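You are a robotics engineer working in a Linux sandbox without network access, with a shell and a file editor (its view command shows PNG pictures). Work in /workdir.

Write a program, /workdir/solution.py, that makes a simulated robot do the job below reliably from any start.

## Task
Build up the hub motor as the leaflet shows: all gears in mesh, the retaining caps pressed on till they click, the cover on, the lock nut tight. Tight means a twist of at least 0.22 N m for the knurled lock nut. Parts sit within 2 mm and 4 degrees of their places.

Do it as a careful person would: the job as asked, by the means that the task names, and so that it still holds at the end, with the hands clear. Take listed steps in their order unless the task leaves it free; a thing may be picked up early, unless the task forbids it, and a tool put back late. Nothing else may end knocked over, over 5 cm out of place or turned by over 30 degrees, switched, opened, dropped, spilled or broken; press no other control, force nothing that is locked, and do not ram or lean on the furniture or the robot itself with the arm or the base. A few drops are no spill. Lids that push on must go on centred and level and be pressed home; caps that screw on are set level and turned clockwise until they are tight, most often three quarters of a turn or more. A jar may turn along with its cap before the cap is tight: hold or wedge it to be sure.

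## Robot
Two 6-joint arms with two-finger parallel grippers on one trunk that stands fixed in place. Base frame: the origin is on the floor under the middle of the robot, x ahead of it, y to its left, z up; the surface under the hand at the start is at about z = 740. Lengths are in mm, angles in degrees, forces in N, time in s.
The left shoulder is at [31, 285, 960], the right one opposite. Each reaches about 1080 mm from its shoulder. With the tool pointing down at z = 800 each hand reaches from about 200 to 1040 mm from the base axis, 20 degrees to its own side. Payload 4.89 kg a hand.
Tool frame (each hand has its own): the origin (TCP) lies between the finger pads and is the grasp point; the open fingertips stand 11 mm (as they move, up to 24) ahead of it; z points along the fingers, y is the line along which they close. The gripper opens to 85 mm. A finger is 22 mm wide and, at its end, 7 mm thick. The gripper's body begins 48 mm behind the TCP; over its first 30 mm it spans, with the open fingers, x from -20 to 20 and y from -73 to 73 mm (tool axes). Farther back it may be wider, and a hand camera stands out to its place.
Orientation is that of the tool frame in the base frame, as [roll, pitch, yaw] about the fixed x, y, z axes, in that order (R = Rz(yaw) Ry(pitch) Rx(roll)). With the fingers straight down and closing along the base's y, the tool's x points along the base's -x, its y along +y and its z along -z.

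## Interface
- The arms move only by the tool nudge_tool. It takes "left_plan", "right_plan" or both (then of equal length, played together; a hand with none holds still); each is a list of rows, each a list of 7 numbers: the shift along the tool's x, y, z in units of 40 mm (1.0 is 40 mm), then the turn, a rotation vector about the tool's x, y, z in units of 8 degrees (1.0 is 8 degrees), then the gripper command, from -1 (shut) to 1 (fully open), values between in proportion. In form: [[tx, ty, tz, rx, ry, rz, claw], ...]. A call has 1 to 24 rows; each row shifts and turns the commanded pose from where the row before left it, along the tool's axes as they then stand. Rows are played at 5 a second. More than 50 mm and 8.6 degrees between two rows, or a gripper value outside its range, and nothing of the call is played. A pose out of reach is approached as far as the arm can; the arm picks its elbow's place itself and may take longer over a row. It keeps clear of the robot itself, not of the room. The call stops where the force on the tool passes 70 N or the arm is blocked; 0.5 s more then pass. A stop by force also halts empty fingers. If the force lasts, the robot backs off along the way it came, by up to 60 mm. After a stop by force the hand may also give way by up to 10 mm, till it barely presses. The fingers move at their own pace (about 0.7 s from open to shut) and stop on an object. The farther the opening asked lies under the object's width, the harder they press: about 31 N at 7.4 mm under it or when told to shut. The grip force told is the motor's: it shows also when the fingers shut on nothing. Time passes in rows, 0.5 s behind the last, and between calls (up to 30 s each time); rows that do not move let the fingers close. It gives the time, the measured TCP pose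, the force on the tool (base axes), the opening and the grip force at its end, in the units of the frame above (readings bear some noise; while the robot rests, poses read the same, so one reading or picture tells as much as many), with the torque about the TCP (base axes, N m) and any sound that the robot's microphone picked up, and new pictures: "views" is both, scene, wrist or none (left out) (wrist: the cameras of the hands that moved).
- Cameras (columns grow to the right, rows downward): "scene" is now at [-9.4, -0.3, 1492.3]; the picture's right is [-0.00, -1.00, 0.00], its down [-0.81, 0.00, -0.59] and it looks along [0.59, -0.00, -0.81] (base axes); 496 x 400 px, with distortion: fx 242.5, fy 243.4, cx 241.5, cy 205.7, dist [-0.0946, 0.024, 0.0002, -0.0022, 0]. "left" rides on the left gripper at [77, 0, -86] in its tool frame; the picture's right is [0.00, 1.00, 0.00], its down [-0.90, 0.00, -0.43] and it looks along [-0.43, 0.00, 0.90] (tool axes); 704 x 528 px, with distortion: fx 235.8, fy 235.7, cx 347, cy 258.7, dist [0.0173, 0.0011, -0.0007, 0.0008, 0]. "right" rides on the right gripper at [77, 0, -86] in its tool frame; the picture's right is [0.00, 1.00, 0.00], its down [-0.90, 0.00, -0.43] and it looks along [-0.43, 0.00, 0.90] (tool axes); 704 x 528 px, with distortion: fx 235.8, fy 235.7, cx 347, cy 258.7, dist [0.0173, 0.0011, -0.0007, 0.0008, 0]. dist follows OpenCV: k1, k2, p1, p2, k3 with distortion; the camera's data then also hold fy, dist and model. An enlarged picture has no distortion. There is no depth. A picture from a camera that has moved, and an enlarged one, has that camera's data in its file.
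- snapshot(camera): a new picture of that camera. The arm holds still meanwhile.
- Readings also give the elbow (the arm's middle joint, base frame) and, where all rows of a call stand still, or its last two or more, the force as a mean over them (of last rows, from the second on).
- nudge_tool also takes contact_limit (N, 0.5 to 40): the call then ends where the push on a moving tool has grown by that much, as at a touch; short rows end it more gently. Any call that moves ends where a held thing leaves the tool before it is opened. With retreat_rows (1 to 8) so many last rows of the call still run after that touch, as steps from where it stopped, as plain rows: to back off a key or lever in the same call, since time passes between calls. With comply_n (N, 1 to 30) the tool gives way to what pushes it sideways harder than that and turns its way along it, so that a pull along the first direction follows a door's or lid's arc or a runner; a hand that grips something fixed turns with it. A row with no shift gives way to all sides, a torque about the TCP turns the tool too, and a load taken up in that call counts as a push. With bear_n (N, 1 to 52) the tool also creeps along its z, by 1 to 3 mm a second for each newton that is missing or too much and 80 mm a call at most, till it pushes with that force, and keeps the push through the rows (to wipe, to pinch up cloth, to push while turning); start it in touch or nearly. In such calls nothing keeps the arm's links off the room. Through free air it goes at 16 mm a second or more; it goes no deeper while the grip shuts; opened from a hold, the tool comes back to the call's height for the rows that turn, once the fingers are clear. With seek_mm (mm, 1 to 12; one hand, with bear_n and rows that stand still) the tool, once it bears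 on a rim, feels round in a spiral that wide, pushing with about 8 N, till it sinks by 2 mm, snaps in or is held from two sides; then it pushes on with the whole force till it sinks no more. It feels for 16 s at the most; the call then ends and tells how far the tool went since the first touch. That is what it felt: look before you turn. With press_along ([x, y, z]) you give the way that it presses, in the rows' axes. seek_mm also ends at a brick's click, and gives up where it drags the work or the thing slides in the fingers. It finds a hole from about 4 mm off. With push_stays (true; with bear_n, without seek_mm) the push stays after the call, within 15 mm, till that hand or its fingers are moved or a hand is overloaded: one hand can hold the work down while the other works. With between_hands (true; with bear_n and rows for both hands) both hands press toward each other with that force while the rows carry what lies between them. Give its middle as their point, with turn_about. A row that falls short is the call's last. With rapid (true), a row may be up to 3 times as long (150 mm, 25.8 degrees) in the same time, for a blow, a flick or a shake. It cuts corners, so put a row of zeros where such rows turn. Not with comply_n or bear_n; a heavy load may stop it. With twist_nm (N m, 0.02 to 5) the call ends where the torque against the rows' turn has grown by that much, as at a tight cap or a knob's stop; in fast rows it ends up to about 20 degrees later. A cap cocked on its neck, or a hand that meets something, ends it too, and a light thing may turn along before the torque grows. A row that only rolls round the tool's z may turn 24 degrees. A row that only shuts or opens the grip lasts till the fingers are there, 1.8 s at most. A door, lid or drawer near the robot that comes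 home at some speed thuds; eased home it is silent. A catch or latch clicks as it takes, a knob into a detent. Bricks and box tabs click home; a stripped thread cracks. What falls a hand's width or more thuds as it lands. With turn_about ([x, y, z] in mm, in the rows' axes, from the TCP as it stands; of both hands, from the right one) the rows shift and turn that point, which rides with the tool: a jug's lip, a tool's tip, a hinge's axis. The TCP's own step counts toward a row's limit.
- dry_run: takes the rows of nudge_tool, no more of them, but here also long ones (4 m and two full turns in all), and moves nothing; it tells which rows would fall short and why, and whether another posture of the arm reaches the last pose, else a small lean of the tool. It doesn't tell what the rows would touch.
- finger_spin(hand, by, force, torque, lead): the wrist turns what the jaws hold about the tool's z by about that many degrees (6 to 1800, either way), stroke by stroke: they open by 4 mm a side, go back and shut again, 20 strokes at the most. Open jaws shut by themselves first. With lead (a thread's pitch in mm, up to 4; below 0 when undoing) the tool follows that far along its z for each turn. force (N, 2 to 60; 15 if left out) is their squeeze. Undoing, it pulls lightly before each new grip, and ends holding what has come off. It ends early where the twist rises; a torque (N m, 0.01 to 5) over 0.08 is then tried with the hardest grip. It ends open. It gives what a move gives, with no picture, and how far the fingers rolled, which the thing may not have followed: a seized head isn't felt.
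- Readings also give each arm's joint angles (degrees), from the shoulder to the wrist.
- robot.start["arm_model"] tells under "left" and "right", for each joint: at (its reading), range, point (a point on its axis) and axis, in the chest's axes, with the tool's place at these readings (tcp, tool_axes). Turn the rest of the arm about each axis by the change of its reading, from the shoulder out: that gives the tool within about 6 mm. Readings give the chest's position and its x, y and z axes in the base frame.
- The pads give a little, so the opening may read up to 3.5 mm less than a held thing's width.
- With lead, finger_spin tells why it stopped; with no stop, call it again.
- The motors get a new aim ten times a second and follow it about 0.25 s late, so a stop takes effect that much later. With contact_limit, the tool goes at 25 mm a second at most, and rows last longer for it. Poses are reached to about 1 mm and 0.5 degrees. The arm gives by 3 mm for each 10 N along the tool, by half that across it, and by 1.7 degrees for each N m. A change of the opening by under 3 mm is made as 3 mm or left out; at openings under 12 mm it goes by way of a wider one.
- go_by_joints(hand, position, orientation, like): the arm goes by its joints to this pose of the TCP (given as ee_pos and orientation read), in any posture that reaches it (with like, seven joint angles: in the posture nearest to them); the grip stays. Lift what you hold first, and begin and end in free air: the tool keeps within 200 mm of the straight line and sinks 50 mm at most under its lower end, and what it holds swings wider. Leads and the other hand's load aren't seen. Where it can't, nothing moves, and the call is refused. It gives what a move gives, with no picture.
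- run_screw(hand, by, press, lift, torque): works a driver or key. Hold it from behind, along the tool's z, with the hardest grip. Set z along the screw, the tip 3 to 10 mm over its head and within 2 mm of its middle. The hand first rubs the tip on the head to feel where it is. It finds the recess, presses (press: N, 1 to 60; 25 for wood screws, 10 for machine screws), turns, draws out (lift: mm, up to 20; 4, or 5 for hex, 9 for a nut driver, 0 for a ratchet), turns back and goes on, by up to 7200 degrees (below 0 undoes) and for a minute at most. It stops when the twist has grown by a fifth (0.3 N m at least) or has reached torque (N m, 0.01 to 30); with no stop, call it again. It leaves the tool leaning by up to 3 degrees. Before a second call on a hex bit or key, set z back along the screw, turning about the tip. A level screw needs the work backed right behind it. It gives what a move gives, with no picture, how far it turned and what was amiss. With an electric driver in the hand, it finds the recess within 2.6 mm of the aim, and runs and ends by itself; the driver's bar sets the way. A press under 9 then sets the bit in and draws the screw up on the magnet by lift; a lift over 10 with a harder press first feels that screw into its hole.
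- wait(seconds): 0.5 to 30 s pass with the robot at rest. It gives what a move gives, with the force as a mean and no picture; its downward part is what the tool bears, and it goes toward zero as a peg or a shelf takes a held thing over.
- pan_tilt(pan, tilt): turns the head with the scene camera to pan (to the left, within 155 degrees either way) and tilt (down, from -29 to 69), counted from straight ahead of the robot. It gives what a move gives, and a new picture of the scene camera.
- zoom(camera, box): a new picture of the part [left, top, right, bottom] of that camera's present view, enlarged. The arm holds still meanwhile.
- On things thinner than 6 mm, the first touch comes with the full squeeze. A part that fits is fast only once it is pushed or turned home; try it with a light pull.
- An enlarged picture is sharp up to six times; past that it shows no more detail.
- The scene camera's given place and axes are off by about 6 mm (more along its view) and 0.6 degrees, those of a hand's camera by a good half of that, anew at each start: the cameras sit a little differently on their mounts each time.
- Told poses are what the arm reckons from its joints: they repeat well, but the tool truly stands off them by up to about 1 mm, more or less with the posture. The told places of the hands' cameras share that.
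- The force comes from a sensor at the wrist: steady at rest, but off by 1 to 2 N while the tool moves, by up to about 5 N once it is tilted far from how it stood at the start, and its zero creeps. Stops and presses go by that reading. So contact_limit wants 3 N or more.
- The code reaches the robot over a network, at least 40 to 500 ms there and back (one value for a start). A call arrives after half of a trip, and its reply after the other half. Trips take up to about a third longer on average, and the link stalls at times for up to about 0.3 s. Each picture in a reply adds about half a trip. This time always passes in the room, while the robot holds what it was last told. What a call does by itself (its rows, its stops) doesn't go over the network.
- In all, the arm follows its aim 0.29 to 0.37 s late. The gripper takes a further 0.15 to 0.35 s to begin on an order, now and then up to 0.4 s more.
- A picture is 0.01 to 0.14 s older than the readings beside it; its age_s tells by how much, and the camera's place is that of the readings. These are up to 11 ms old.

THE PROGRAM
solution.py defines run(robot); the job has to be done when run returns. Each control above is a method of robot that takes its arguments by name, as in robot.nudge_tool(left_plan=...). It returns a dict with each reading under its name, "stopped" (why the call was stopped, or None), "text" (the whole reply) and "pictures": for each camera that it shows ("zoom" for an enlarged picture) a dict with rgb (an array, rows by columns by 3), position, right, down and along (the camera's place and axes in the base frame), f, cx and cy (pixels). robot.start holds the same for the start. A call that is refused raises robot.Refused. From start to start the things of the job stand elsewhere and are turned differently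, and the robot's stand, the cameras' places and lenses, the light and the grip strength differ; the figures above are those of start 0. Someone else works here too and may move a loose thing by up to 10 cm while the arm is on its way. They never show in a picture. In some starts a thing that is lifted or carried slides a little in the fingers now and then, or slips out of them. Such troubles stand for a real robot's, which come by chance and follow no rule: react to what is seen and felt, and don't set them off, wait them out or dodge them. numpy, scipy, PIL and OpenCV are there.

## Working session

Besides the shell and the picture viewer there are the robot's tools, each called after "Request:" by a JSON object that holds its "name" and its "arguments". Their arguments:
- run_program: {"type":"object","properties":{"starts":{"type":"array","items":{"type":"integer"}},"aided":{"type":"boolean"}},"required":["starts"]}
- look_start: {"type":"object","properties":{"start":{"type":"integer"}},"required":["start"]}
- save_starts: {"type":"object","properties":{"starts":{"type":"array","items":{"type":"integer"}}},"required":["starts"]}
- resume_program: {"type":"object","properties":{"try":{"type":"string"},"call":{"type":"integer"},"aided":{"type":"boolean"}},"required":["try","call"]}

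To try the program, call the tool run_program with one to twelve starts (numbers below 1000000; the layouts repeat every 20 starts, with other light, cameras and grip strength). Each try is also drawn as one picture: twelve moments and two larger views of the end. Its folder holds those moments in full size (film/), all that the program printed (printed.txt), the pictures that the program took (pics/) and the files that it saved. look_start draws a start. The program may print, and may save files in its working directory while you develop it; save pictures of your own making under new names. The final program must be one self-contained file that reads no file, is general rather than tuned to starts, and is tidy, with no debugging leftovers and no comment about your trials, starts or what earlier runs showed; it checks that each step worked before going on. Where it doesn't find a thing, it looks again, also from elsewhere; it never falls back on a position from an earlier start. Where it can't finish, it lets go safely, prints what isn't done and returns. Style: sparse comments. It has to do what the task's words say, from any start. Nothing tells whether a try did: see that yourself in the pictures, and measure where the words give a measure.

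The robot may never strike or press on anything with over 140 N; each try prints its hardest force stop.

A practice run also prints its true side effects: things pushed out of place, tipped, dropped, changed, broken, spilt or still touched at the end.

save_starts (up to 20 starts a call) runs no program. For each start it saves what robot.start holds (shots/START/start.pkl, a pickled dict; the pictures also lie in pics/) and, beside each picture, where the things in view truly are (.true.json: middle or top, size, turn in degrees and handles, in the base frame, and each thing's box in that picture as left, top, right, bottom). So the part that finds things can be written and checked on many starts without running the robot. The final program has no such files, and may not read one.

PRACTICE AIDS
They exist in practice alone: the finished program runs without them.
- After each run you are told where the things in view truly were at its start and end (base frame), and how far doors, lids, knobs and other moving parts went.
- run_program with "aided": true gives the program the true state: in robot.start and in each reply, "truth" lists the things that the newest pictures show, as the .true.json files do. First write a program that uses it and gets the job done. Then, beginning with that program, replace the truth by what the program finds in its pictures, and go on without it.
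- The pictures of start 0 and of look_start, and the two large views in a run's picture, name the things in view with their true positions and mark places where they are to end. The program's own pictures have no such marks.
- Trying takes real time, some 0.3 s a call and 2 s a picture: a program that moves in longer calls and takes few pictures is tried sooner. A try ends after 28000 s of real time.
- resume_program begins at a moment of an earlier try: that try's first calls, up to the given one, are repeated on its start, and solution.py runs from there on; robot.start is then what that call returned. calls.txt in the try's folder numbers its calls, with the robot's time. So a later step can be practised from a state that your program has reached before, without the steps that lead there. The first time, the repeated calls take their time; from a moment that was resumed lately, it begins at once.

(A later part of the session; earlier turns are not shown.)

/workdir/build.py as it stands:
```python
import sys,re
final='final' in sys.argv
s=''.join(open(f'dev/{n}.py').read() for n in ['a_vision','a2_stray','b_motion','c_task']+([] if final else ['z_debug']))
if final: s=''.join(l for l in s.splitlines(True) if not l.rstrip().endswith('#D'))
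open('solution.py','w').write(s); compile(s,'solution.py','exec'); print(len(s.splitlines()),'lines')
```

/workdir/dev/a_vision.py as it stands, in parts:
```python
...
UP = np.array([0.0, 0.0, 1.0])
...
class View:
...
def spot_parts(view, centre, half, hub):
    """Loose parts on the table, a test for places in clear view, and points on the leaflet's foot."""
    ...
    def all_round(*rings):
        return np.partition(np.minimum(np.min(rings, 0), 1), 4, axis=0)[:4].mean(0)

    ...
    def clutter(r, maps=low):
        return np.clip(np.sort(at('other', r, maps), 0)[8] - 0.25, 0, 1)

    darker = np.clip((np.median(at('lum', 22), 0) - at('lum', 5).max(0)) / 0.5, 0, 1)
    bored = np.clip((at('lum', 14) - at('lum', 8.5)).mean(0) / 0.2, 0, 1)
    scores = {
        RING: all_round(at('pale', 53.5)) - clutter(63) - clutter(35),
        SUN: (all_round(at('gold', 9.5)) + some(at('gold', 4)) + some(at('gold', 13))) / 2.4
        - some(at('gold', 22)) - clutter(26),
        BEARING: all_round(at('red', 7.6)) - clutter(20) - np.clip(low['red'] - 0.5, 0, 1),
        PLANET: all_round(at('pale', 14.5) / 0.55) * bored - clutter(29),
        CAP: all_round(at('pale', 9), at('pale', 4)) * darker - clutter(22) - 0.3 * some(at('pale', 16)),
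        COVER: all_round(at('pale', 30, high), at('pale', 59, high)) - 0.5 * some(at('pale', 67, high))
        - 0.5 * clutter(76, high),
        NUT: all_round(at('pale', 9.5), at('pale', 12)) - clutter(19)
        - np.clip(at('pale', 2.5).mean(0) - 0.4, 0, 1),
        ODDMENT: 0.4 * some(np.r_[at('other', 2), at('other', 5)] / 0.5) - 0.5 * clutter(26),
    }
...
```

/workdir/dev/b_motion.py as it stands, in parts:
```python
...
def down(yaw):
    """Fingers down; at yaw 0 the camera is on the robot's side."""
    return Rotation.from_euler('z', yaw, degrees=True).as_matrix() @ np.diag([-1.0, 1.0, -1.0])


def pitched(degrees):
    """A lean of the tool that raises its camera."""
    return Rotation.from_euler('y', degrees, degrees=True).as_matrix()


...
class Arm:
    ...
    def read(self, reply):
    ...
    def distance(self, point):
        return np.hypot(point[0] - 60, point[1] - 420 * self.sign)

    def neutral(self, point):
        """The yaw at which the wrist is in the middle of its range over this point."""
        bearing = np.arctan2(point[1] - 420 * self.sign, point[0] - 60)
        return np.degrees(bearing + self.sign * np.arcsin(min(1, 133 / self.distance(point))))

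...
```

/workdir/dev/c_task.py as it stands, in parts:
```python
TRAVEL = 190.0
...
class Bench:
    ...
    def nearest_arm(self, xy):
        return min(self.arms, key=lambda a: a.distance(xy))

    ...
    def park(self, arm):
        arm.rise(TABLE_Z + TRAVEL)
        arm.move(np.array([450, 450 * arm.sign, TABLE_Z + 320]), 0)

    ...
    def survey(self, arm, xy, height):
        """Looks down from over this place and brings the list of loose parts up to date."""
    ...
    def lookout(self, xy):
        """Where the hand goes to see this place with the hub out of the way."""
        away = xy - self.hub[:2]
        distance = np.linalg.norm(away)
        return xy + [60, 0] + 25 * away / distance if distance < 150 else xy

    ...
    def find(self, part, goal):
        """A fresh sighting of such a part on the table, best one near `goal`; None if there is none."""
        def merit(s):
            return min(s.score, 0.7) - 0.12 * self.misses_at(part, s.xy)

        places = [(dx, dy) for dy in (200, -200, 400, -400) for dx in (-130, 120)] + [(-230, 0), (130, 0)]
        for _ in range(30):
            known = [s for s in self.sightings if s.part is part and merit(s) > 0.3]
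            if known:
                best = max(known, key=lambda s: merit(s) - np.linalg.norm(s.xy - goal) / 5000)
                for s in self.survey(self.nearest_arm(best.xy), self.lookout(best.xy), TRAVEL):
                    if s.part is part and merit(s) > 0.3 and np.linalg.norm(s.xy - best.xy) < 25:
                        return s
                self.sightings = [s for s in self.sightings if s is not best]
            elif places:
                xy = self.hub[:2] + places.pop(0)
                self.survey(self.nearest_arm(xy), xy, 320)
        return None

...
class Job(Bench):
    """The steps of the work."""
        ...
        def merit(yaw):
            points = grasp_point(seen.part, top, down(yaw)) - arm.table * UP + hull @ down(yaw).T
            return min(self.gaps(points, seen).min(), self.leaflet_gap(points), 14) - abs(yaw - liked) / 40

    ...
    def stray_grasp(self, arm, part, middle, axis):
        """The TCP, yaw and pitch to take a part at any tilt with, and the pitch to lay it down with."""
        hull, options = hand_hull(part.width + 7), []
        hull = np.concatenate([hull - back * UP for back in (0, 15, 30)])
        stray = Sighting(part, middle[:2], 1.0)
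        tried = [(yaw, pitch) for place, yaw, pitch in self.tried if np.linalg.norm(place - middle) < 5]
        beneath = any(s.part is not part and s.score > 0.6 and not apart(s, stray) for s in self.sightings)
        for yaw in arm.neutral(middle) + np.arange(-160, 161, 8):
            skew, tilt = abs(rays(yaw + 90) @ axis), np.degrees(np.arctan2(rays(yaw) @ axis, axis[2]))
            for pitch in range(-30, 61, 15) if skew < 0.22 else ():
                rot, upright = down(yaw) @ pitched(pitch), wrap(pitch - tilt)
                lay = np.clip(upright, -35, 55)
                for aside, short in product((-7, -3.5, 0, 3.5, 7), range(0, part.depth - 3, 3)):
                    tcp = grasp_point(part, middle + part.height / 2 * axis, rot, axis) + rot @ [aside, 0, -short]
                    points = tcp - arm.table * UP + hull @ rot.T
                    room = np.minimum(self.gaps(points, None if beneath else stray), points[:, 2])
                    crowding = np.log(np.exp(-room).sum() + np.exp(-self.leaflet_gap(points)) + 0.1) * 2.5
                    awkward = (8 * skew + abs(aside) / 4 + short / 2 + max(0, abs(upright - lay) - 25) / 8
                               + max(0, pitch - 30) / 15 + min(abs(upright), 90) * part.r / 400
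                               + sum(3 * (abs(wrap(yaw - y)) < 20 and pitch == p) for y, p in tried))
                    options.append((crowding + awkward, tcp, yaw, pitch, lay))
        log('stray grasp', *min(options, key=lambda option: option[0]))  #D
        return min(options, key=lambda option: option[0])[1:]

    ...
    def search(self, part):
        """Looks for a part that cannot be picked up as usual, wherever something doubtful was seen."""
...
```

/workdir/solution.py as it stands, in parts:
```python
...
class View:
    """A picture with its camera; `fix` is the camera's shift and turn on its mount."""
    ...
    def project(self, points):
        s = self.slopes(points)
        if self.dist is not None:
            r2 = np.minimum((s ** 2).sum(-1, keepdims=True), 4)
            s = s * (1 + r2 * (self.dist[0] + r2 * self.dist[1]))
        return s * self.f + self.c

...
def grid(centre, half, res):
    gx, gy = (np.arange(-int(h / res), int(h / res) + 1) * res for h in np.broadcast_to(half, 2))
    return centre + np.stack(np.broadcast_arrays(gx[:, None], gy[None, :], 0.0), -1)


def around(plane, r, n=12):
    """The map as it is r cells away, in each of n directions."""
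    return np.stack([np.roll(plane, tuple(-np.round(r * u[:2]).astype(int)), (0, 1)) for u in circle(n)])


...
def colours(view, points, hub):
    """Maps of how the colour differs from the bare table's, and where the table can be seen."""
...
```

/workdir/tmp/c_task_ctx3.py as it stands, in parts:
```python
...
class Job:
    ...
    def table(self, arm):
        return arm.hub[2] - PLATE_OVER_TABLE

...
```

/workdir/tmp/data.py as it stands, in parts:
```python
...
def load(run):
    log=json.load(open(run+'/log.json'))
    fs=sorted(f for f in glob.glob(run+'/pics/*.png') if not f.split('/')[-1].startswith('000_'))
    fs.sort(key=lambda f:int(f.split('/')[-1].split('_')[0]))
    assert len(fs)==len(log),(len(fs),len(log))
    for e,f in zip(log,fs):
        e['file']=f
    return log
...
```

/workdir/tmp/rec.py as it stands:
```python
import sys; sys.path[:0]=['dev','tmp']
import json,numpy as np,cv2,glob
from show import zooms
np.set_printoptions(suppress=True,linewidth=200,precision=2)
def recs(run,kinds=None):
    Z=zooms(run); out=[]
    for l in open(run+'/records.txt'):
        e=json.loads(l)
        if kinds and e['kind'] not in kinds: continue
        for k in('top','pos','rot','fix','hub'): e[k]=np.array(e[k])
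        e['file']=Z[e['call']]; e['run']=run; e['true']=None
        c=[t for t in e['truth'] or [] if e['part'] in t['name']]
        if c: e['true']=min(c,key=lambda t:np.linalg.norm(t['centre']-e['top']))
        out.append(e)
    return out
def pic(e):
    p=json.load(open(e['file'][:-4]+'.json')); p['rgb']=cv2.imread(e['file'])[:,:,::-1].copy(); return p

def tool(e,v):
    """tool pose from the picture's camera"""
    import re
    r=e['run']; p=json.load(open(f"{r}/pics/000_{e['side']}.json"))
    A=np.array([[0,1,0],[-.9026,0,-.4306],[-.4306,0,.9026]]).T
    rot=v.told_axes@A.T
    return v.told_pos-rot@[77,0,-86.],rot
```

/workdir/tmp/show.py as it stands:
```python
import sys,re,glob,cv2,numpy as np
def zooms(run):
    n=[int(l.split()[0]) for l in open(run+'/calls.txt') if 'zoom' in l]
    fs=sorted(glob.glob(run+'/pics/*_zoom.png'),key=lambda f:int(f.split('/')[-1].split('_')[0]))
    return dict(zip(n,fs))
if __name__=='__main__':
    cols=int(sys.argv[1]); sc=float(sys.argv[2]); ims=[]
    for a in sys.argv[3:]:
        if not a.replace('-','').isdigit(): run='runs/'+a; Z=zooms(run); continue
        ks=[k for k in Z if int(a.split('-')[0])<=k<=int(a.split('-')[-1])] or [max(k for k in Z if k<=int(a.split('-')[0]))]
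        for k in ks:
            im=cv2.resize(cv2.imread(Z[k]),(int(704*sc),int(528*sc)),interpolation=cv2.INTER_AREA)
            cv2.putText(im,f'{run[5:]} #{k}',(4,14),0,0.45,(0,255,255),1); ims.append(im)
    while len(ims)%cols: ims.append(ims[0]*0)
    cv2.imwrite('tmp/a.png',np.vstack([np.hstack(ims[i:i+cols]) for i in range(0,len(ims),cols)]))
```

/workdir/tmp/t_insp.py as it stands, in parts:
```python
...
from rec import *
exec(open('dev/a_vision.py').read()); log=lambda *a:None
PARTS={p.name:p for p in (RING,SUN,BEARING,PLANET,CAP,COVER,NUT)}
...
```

View /workdir/tmp/a.png

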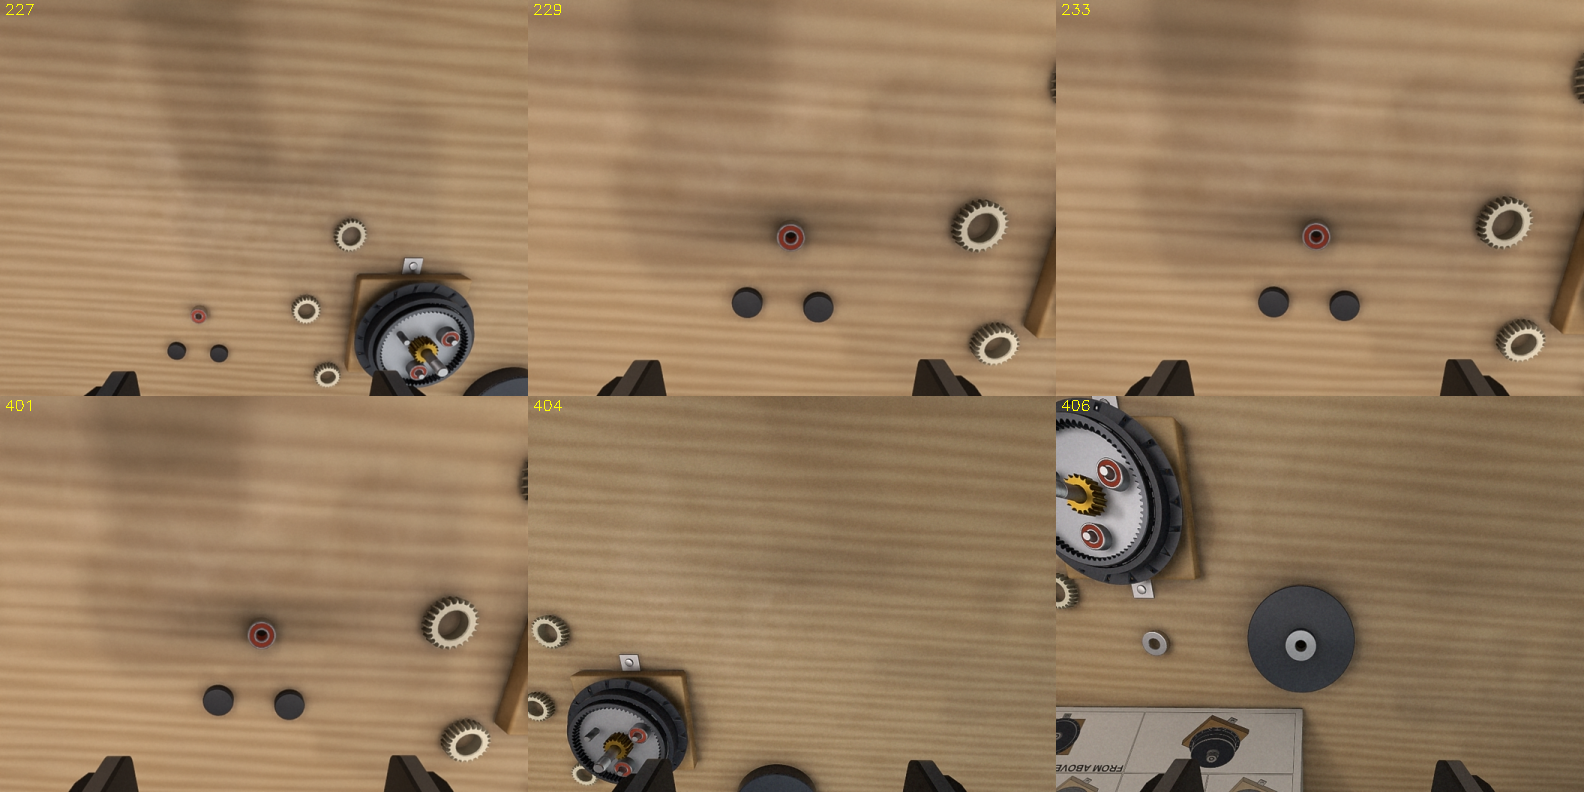

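```bash
cd /workdir; cat dev/mk.py; cat > dev/x_reach.py <<'E'


def run(robot):
    job = Job(robot)
    out = open('reach.txt', 'w')
    shown = 0
    for arm in job.arms:
        job.park(arm)
    for arm in job.arms:
        for x in (190, 220, 250, 280, 310, 340, 370, 400, 860, 900, 940, 980):
            line = ''
            for y in range(-600, 601, 50):
                rows = [np.r_[arm.rot.T @ (np.array([x, y, 930]) - arm.pos) / 40, 0, 0, 0, 1].tolist(),
                        np.r_[arm.rot.T @ [0, 0, -168] / 40, 0, 0, 0, 1].tolist()]
                try:
                    r = robot.dry_run(**{arm.side + '_plan': rows})
                    t = r['text']
                except robot.Refused as e:
                    t = 'REFUSED ' + str(e); r = {}
                out.write(f'{arm.side} {x} {y} {list(r)} {t!r}\n')
E
python3 dev/mk.py dev/x_reach.py
```

```text
"""python3 dev/mk.py FILE : dev build + FILE appended (FILE defines run)"""
import sys
s=''.join(open(f'dev/{n}.py').read() for n in ['a_vision','a2_stray','b_motion','c_task','z_debug'])+'''

class Resumed(Counted):
    def __init__(self, robot):
        super().__init__(robot)
        self.start = dict(robot.nudge_tool(left_plan=[[0] * 6 + [CLAWS[0]]], right_plan=[[0] * 6 + [CLAWS[1]]], views='both'))
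'''+open(sys.argv[1]).read()
open('solution.py','w').write(s); compile(s,'s','exec')
```

Request:
{"name": "run_program", "arguments": {"starts": [136], "aided": true}}

```text
start 136: the program ran to its end; ended at 170 s after 602 calls; force stops 0; side effects: none; picture: runs/031_start136/film.png
truly, at the start (base frame, mm): ring gear middle [423.0, 61.0, 746.0], turned 122.0 degrees; sun gear middle [386.0, 190.0, 749.0], turned 39.0 degrees; ball bearing middle [377.0, -323.0, 746.0], turned 108.0 degrees; planet gear middle [495.0, -374.0, 747.0], turned -62.0 degrees; ball bearing middle [405.0, -257.0, 746.0], turned -143.0 degrees; planet gear middle [398.0, -66.0, 747.0], turned 81.0 degrees; ball bearing middle [616.0, -300.0, 746.0], turned 131.0 degrees; planet gear middle [722.0, -58.0, 747.0], turned 121.0 degrees; side cover middle [693.0, 54.0, 760.0], turned -91.0 degrees; retaining cap middle [393.0, -162.0, 744.0], turned -64.0 degrees; retaining cap middle [695.0, -326.0, 744.0], turned 88.0 degrees; retaining cap middle [522.0, -179.0, 744.0], turned -98.0 degrees; knurled lock nut middle [651.0, 216.0, 746.0], turned 35.0 degrees
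truly, at the end (base frame, mm): ring gear middle [423.0, 61.0, 746.0], turned 122.0 degrees; sun gear middle [386.0, 190.0, 749.0], turned 39.0 degrees; ball bearing middle [377.0, -323.0, 746.0], turned 108.0 degrees; planet gear middle [495.0, -374.0, 747.0], turned -62.0 degrees; ball bearing middle [405.0, -257.0, 746.0], turned -143.0 degrees; planet gear middle [398.0, -66.0, 747.0], turned 81.0 degrees; ball bearing middle [616.0, -300.0, 746.0], turned 131.0 degrees; planet gear middle [722.0, -58.0, 747.0], turned 121.0 degrees; side cover middle [693.0, 54.0, 760.0], turned -91.0 degrees; retaining cap middle [393.0, -162.0, 744.0], turned -64.0 degrees; retaining cap middle [695.0, -326.0, 744.0], turned 88.0 degrees; retaining cap middle [522.0, -179.0, 744.0], turned -98.0 degrees; knurled lock nut middle [651.0, 216.0, 746.0], turned 35.0 degrees; battery cell middle [541.0, -770.0, 781.0], turned -90.0 degrees; battery cell middle [591.0, -770.0, 781.0], turned -90.0 degrees
```

```bash
cd /workdir; python3 build.py; f=runs/031_start136/reach.txt; sed -E 's/^[a-z]+ [0-9]+ -?[0-9]+ //; s/-?[0-9]+(\.[0-9]+)?/N/g' $f | sort | uniq -c | sort -rn | cut -c1-520 | head -12; python3 - <<'E'
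import collections
M=collections.defaultdict(str)
for l in open('/workdir/runs/031_start136/reach.txt'):
    s,x,y,t=l.split(' ',3)
    M[s,int(x)]+= 'B' if 'body' in t else 'x' if 'short by' in t else '.'
print('y from -600 to 600')
for k,v in M.items(): print(f'{k[0]:5} {k[1]} {v}')
E
```

```text
1302 lines
    288 ['stopped', 'text', 'every row is in reach', 'truth', 'pictures'] 'every row is in reach'
     58 ['stopped', 'text', 'right hand would fall short', 'truth', 'pictures'] 'right hand would fall short: row N, N (row N: joint N at its end (N is at the shoulder); short by N mm and N degrees; no clear posture reaches the last pose from here)'
     58 ['stopped', 'text', 'left hand would fall short', 'truth', 'pictures'] 'left hand would fall short: row N, N (row N: joint N at its end (N is at the shoulder); short by N mm and N degrees; no clear posture reaches the last pose from here)'
     14 ['stopped', 'text', 'right hand would fall short', 'truth', 'pictures'] 'right hand would fall short: row N, N (row N: the arm would meet the other arm; short by N mm and N degrees; no clear posture reaches the last pose from here)'
     14 ['stopped', 'text', 'left hand would fall short', 'truth', 'pictures'] 'left hand would fall short: row N, N (row N: the arm would meet the other arm; short by N mm and N degrees; no clear posture reaches the last pose from here; it does with the tool turned by [N, N, N] degrees about the base axes)'
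     14 ['stopped', 'text', 'left hand would fall short', 'truth', 'pictures'] 'left hand would fall short: row N, N (row N: the arm would meet the other arm; short by N mm and N degrees; no clear posture reaches the last pose from here)'
     13 ['stopped', 'text', 'right hand would fall short', 'truth', 'pictures'] 'right hand would fall short: row N, N (row N: the arm would meet the other arm; short by N mm and N degrees; no clear posture reaches the last pose from here; it does with the tool turned by [N, N, N] degrees about the base axes)'
     13 ['stopped', 'text', 'right hand would fall short', 'truth', 'pictures'] "right hand would fall short: row N (row N: the arm would meet the robot's body; short by N mm and N degrees; another posture of the arm reaches the last pose)"
     13 ['stopped', 'text', 'left hand would fall short', 'truth', 'pictures'] "left hand would fall short: row N (row N: the arm would meet the robot's body; short by N mm and N degrees; another posture of the arm reaches the last pose)"
     11 ['stopped', 'text', 'right hand would fall short', 'truth', 'pictures'] 'right hand would fall short: row N, N (row N: joint N at its end (N is at the shoulder); short by N mm and N degrees; no clear posture reaches the last pose from here; it does with the tool turned by [N, N, N] degrees about the base axes)'
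     11 ['stopped', 'text', 'left hand would fall short', 'truth', 'pictures'] 'left hand would fall short: row N, N (row N: joint N at its end (N is at the shoulder); short by N mm and N degrees; no clear posture reaches the last pose from here; it does with the tool turned by [N, N, N] degrees about the base axes)'
     10 ['stopped', 'text', 'right hand would fall short', 'truth', 'pictures'] "right hand would fall short: row N (row N: the arm would meet the robot's body; short by N mm and N degrees; no clear posture reaches the last pose from here; it does with the tool turned by [N, N, N] degrees about the base axes)"
y from -600 to 600
left  190 xxxxxxxxx.......BBBBBBBBB
left  220 xxxxxxxxx.......BBBBBBBBB
left  250 xxxxxxxx.........BBBBBBBB
left  280 xxx.xxxx..........BBBBBB.
left  310 xxxx...............BBBB..
left  340 xxxxx....................
left  370 xxxxx....................
left  400 xxxxx....................
left  860 xxxxxxxxxxxx.............
left  900 xxxxxxxxxxxxxx...........
left  940 xxxxxxxxxxxxxxxxx........
left  980 xxxxxxxxxxxxxxxxxxxxxxxxx
right 190 BBBBBBBBB.......xxxxxxxxx
right 220 BBBBBBBBB.......xxxxxxxxx
right 250 BBBBBBBB.........xxxxxxxx
right 280 .BBBBBB..........xxxx.xxx
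right 310 ..BBBB...............xxxx
right 340 ....................xxxxx
right 370 ....................xxxxx
right 400 ....................xxxxx
right 860 .............xxxxxxxxxxxx
right 900 ...........xxxxxxxxxxxxxx
right 940 ........xxxxxxxxxxxxxxxxx
right 980 xxxxxxxxxxxxxxxxxxxxxxxxx
```

```bash
cd /workdir; cat > dev/x_reach.py <<'E'


def run(robot):
    job = Job(robot)
    out = open('reach.txt', 'w')
    for arm in job.arms:
        job.park(arm)
    rng = np.random.default_rng(1)
    arm = job.arms[1]
    for i in range(700):
        xy = rng.uniform([200, -550], [380, -200]) if i < 450 else rng.uniform([850, -500], [1020, -50])
        yaw, pitch = arm.neutral(xy) + rng.uniform(-160, 160), rng.choice([-30, -15, 0, 15, 30, 45])
        pos, rot, rows = arm.pos, arm.rot, []
        for k in range(1, 6):
            p = arm.pos + (np.r_[xy, 930] - arm.pos) * min(k, 4) / 4 - 165 * UP * (k == 5)
            r = down(arm.yaw + (yaw - arm.yaw) * min(k, 4) / 4) @ pitched(pitch * min(k, 4) / 4)
            rows.append(np.r_[rot.T @ (p - pos) / 40, Rotation.from_matrix(rot.T @ r).as_rotvec(degrees=True) / 8, 1].tolist())
            pos, rot = p, r
        t = robot.dry_run(right_plan=rows)['text']
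        out.write(f'{xy[0]:.1f} {xy[1]:.1f} {yaw:.1f} {pitch} {t!r}\n')
E
python3 dev/mk.py dev/x_reach.py; head -c 700 runs/030_start132/records.txt; ls shots | wc -l
```

```text
{"call": 24, "kind": "survey", "side": "left", "part": "ring gear", "top": [476.466823304, 249.810932886, 1061.0242302130002], "pos": [476.466823304, 249.810932886, 1061.0242302130002], "rot": [[-1.00000275, 0.00014854999999987679, -0.006173989999999963], [0.00016117999999987767, 0.99999812, -0.0032022200000001223], [0.006173339999999957, -0.003166950000000121, -1.00000104]], "fix": [-1.3108080894098422, 2.2328166284530293, 0.6872689291354364, 0.2792822742172528, -0.052341270571809574, -0.29011123248524573], "hub": [605.7089639098173, 49.554149337043704, 802.1], "opening": 85.3, "truth": null, "height": 320}
{"call": 26, "kind": "survey", "side": "left", "part": "ring gear", "top": [725.466820
```

Request:
{"name": "run_program", "arguments": {"starts": [136], "aided": true}}

```text
start 136: the program ran to its end; ended at 197 s after 702 calls; force stops 0; side effects: none; picture: runs/032_start136/film.png
truly, at the start (base frame, mm): ring gear middle [423.0, 61.0, 746.0], turned 122.0 degrees; sun gear middle [386.0, 190.0, 749.0], turned 39.0 degrees; ball bearing middle [377.0, -323.0, 746.0], turned 108.0 degrees; planet gear middle [495.0, -374.0, 747.0], turned -62.0 degrees; ball bearing middle [405.0, -257.0, 746.0], turned -143.0 degrees; planet gear middle [398.0, -66.0, 747.0], turned 81.0 degrees; ball bearing middle [616.0, -300.0, 746.0], turned 131.0 degrees; planet gear middle [722.0, -58.0, 747.0], turned 121.0 degrees; side cover middle [693.0, 54.0, 760.0], turned -91.0 degrees; retaining cap middle [393.0, -162.0, 744.0], turned -64.0 degrees; retaining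 cap middle [695.0, -326.0, 744.0], turned 88.0 degrees; retaining cap middle [522.0, -179.0, 744.0], turned -98.0 degrees; knurled lock nut middle [651.0, 216.0, 746.0], turned 35.0 degrees
truly, at the end (base frame, mm): ring gear middle [423.0, 61.0, 746.0], turned 122.0 degrees; sun gear middle [386.0, 190.0, 749.0], turned 39.0 degrees; ball bearing middle [377.0, -323.0, 746.0], turned 108.0 degrees; planet gear middle [495.0, -374.0, 747.0], turned -62.0 degrees; ball bearing middle [405.0, -257.0, 746.0], turned -143.0 degrees; planet gear middle [398.0, -66.0, 747.0], turned 81.0 degrees; ball bearing middle [616.0, -300.0, 746.0], turned 131.0 degrees; planet gear middle [722.0, -58.0, 747.0], turned 121.0 degrees; side cover middle [693.0, 54.0, 760.0], turned -91.0 degrees; retaining cap middle [393.0, -162.0, 744.0], turned -64.0 degrees; retaining cap middle [695.0, -326.0, 744.0], turned 88.0 degrees; retaining cap middle [522.0, -179.0, 744.0], turned -98.0 degrees; knurled lock nut middle [651.0, 216.0, 746.0], turned 35.0 degrees; battery cell middle [541.0, -770.0, 781.0], turned -90.0 degrees; battery cell middle [591.0, -770.0, 781.0], turned -90.0 degrees
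```

```bash
cd /workdir; python3 build.py; python3 - <<'E'
import numpy as np,re,collections,solution as S
R=[]
for l in open('runs/032_start136/reach.txt'):
    x,y,yaw,p,t=l.split(' ',4)
    why=re.search(r'row \d+: (.*?);',t)
    R.append((float(x),float(y),float(yaw),float(p),'short' not in t, why[1] if why else ''))
print(collections.Counter((r[0]<500,r[5]) for r in R))
A=np.array([r[:5] for r in R],float)
z=np.array([(S.down(a[2])@S.pitched(a[3]))[:,2] for a in A])
for name,m,sg in (('near',A[:,0]<500,1),('far',A[:,0]>500,-1)):
    for L in (0,150,200,250,300,350):
        w=A[m,:2]-L*z[m,:2]; d=np.hypot(w[:,0]-60,w[:,1]+420); ok=A[m,4]>0
        best=min((((sg*(d-t)>0)!=ok).sum(),t) for t in range(150,1000,5))
        print(name,L,'errors',best,'worst failing',np.sort(sg*d[~ok])[::-1][:6].round(),'n',m.sum())
E
```

```text
1302 lines
Counter({(True, "the arm would meet the robot's body"): 238, (True, ''): 212, (False, ''): 141, (False, 'joint 3 at its end (1 is at the shoulder)'): 109})
near 0 errors (np.int64(113), 265) worst failing [382. 361. 355. 344. 342. 340.] n 450
near 150 errors (np.int64(31), 270) worst failing [328. 313. 301. 292. 287. 286.] n 450
near 200 errors (np.int64(13), 275) worst failing [347. 333. 288. 284. 279. 272.] n 450
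near 250 errors (np.int64(11), 280) worst failing [366. 353. 298. 287. 286. 279.] n 450
near 300 errors (np.int64(23), 280) worst failing [386. 374. 317. 313. 308. 304.] n 450
near 350 errors (np.int64(29), 280) worst failing [407. 395. 341. 337. 332. 331.] n 450
far 0 errors (np.int64(59), 905) worst failing [-809. -813. -816. -822. -823. -835.] n 250
far 150 errors (np.int64(19), 915) worst failing [-859. -870. -878. -888. -894. -897.] n 250
far 200 errors (np.int64(10), 900) worst failing [-877. -890. -891. -901. -904. -905.] n 250
far 250 errors (np.int64(4), 905) worst failing [-895. -903. -904. -906. -907. -908.] n 250
far 300 errors (np.int64(10), 910) worst failing [-895. -898. -903. -904. -905. -906.] n 250
far 350 errors (np.int64(14), 920) worst failing [-884. -885. -894. -896. -901. -904.] n 250
```

```bash
cd /workdir; ls shots | head -30 | tr '\n' ' '; cat tmp/showd.py | head -30; cat runs/030_start132/pics/005_zoom.json
```

```text
0 1 10 11 12 13 14 15 16 17 18 19 2 3 4 5 6 7 8 9 import sys
sys.path.insert(0,'tmp')
from rec import *
run=sys.argv[1]; calls=[int(a) for a in sys.argv[2:]]
es=recs('runs/'+run,('drop',)); rows=[]
for c in calls:
    g=[e for e in es if e['call']<=c][-4:]
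    rows.append(np.hstack([cv2.resize(cv2.imread(e['file'])[44:484,132:572],(400,400)) for e in g]))
cv2.imwrite('tmp/a.png',np.vstack(rows))
{"position": [535.8, 74.0, 1058.0], "right": [0.3857, 0.9226, -0.0009], "down": [0.8333, -0.348, 0.4295], "along": [0.396, -0.1664, -0.9031], "f": 885.8, "cx": 352.2, "cy": 392.0, "age_s": 0.025}
```

```bash
cd /workdir; cat tmp/rec.py; nproc; cat > tmp/bal.py <<'E'
import sys,glob,json
sys.path[:0]=['.','tmp']
from rec import *
import solution as S, numpy as np, pickle
from multiprocessing import Pool
import cv2; cv2.setNumThreads(1)
from scipy import ndimage
def one(e):
    im=cv2.imread(e['file'])[...,::-1]; pic=json.load(open(e['file'][:-3]+'json')); pic['rgb']=im
    v=S.View(pic,np.array(e['fix'])); hub=np.array(e['hub']); res=1.25
    half=(270,380) if e['height']>190 else (180,220)
    pts=S.grid(np.r_[np.array(e['pos'][:2])+[15,0],hub[2]-62+13],half,res); low=S.colours(v,pts,hub)
    at=lambda n,r:S.around(low[n],r/res)
    base=np.partition(np.minimum(at('red',7.6),1),4,axis=0)[:4].mean(0)-np.clip(np.sort(at('other',20),0)[8]-0.25,0,1)
    dark=np.median(at('lum',7.6),0)-low['lum']
    sc={'old':base-np.clip(low['red']-0.5,0,1),'none':base,'new':base-np.clip(low['red']-0.5,0,1)*np.clip(1-abs(dark)/0.4,0,1)}
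    sc={k:cv2.GaussianBlur(s.astype('f4'),(0,0),0.8) for k,s in sc.items()}
    b=sc['none']; out=[]
    for i,j in zip(*np.nonzero((b==ndimage.maximum_filter(b,25))&(b>0.3))):
        w=np.s_[max(i-4,0):i+5,max(j-4,0):j+5]
        out.append((e['file'],e['height'],pts[i,j,:2].round(),{k:round(float(s[w].max()),2) for k,s in sc.items()},v.project(pts[i,j]),round(float(dark[i,j]),2)))
    return out
if __name__=='__main__':
    es=[e for r in sorted(glob.glob('runs/020_*')+glob.glob('runs/030_*')+glob.glob('runs/027_*')) for e in recs(r,('survey',))[:14]]
    es+=[e for e in recs('runs/030_start132',('survey',))[14:24]]+[e for e in recs('runs/030_start136',('survey',))[10:]]
    with Pool(4) as p: R=sum(p.map(one,es),[])
    pickle.dump(R,open('tmp/bal.pkl','wb')); print(len(es),len(R))
E
time python3 tmp/bal.py
```

```text
import sys; sys.path[:0]=['dev','tmp']
import json,numpy as np,cv2,glob
from show import zooms
np.set_printoptions(suppress=True,linewidth=200,precision=2)
def recs(run,kinds=None):
    Z=zooms(run); out=[]
    for l in open(run+'/records.txt'):
        e=json.loads(l)
        if kinds and e['kind'] not in kinds: continue
        for k in('top','pos','rot','fix','hub'): e[k]=np.array(e[k])
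        e['file']=Z[e['call']]; e['run']=run; e['true']=None
        c=[t for t in e['truth'] or [] if e['part'] in t['name']]
        if c: e['true']=min(c,key=lambda t:np.linalg.norm(t['centre']-e['top']))
        out.append(e)
    return out
def pic(e):
    p=json.load(open(e['file'][:-4]+'.json')); p['rgb']=cv2.imread(e['file'])[:,:,::-1].copy(); return p

def tool(e,v):
    """tool pose from the picture's camera"""
    import re
    r=e['run']; p=json.load(open(f"{r}/pics/000_{e['side']}.json"))
    A=np.array([[0,1,0],[-.9026,0,-.4306],[-.4306,0,.9026]]).T
    rot=v.told_axes@A.T
    return v.told_pos-rot@[77,0,-86.],rot
2
491 367
real	0m30.498s
user	0m56.027s
sys	0m3.628s
```

```bash
cd /workdir; python3 - <<'E'
import pickle,numpy as np,cv2
R=pickle.load(open('tmp/bal.pkl','rb'))
R=[r for r in R if r[3]['old']<0.6]
R.sort(key=lambda r:-r[3]['none']); print(len(R))
ims=[]
for f,h,xy,s,uv,dark in R[:96]:
    im=cv2.getRectSubPix(cv2.imread(f),(70,70),tuple(map(float,uv))); im=cv2.resize(im,(110,110))
    im=np.vstack([np.zeros((14,110,3),'u1'),im]); cv2.putText(im,f"{s['old']:.2f} {s['none']:.2f} {s['new']:.2f}",(0,10),0,0.38,(0,255,255),1); ims.append(im)
while len(ims)%12: ims.append(0*ims[0])
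cv2.imwrite('tmp/a.png',np.vstack([np.hstack(ims[i:i+12]) for i in range(0,len(ims),12)]))
E
```

```text
59
```

View /workdir/tmp/a.png

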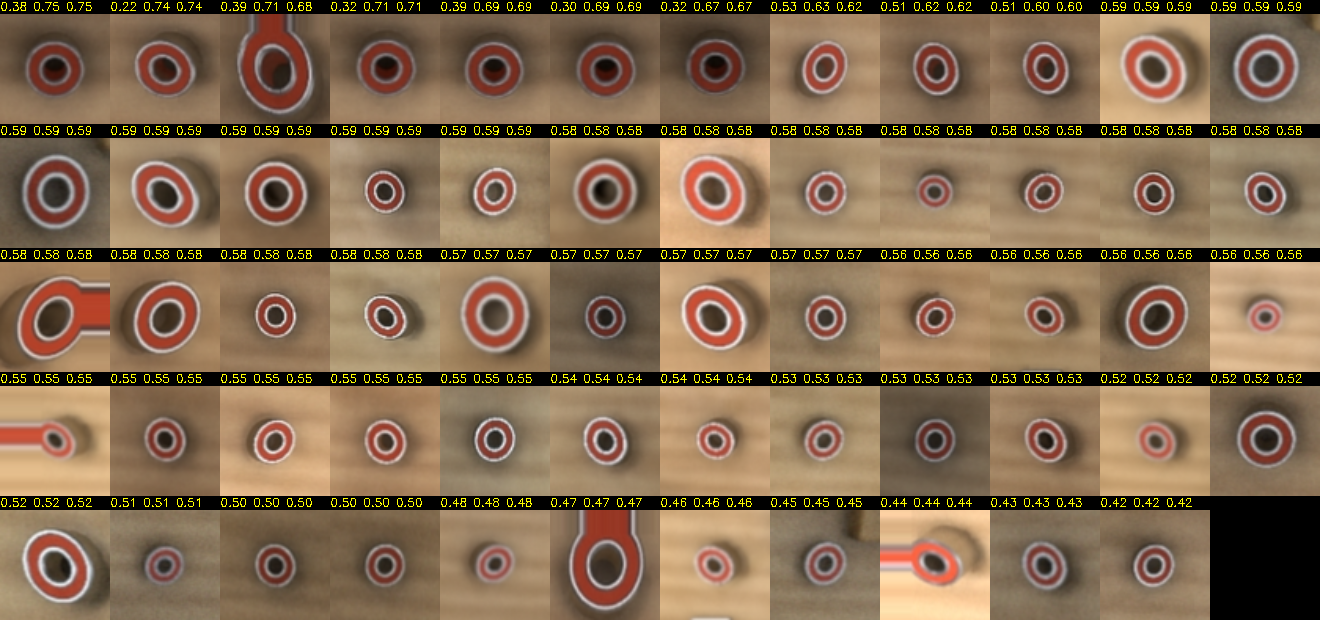

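```bash
cd /workdir; python3 - <<'E'
def sub(path, a, b):
    s=open(path).read(); assert s.count(a)==1,(path,a,s.count(a)); open(path,'w').write(s.replace(a,b))
c='dev/c_task.py'
sub('dev/a_vision.py',"BEARING: all_round(at('red', 7.6)) - clutter(20) - np.clip(low['red'] - 0.5, 0, 1),","BEARING: all_round(at('red', 7.6) / 0.75) - clutter(20),")
sub('dev/b_motion.py','''    def neutral(self, point):
''','''    def overreach(self, tcp, rot):
        """By how much the wrist would be too near the shoulder or too far from it, at the table."""
        return max(0, abs(self.distance(tcp - 250 * rot[:, 2]) - 595) - 295)

    def neutral(self, point):
''')
sub(c,'''                    options.append((crowding + awkward, tcp, yaw, pitch, lay))
''','''                    options.append((crowding + awkward + arm.overreach(tcp, rot) / 3, tcp, yaw, pitch, lay))
''')
sub(c,'''                for s in self.survey(self.nearest_arm(best.xy), self.lookout(best.xy), TRAVEL):
                    if s.part is part and merit(s) > 0.3 and np.linalg.norm(s.xy - best.xy) < 25:
                        return s
''','''                for shift in ([0, 0], [45, 25]):
                    for s in self.survey(self.nearest_arm(best.xy), self.lookout(best.xy) + shift, TRAVEL):
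                        if s.part is part and merit(s) > 0.3 and np.linalg.norm(s.xy - best.xy) < 25:
                            return s
''')
E
python3 build.py
cat > tmp/allsurv.py <<'E'
import sys,glob,json
sys.path[:0]=['.','tmp']
from rec import *
import solution as S, numpy as np, pickle
from multiprocessing import Pool
import cv2; cv2.setNumThreads(1)
def one(e):
    v=S.View(pic(e),np.array(e['fix'])); half=(270,380) if e['height']>190 else (180,220)
    found,in_view,_=S.spot_parts(v,e['pos']+[15,0,0],half,e['hub'])
    return [(e['file'],e['height'],s.part.name,s.xy,s.score,v.project(np.r_[s.xy,753])) for s in found if in_view(s) and s.xy[1]>-600]
if __name__=='__main__':
    es=[e for r in sorted(glob.glob('runs/020_*')+glob.glob('runs/030_*')+glob.glob('runs/027_*')) for e in recs(r,('survey',))[:19]]
    es+=[e for e in recs('runs/030_start132',('survey',))[19:34]]+[e for e in recs('runs/030_start136',('survey',))[19:]]
    with Pool(2) as p: R=sum(p.map(one,es),[])
    pickle.dump(R,open('tmp/bal.pkl','wb')); print(len(es),len(R))
    ims=[]
    for part in (S.RING,S.SUN,S.BEARING,S.PLANET,S.CAP,S.COVER,S.NUT):
        Q=sorted([r for r in R if r[2]==part.name],key=lambda r:r[4]); print(part.name,len(Q),np.percentile([r[4] for r in Q],[1,5,10,50]).round(2))
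        for f,h,n,xy,s,uv in (Q+Q)[:14]:
            k=int(max(70,part.r*4))
            im=cv2.resize(cv2.getRectSubPix(cv2.imread(f),(k,k),tuple(map(float,uv))),(90,90))
            im=np.vstack([np.zeros((14,90,3),'u1'),im]); cv2.putText(im,f"{n[:3]} {s:.2f} {int(h)}",(0,10),0,0.36,(0,255,255),1); ims.append(im)
    cv2.imwrite('tmp/a.png',np.vstack([np.hstack(ims[i:i+14]) for i in range(0,len(ims),14)]))
E
time python3 tmp/allsurv.py
```

```text
1307 lines
638 2302
ring gear 93 [0.81 0.83 0.83 0.88]
sun gear 115 [0.74 0.8  0.87 1.06]
ball bearing 351 [0.55 0.62 0.64 0.77]
planet gear 725 [0.36 0.38 0.4  0.94]
retaining cap 496 [0.83 0.89 0.91 0.96]
side cover 73 [0.92 0.93 0.94 0.95]
lock nut 142 [0.78 0.86 0.89 0.96]
real	2m12.945s
user	4m3.672s
sys	0m5.936s
```

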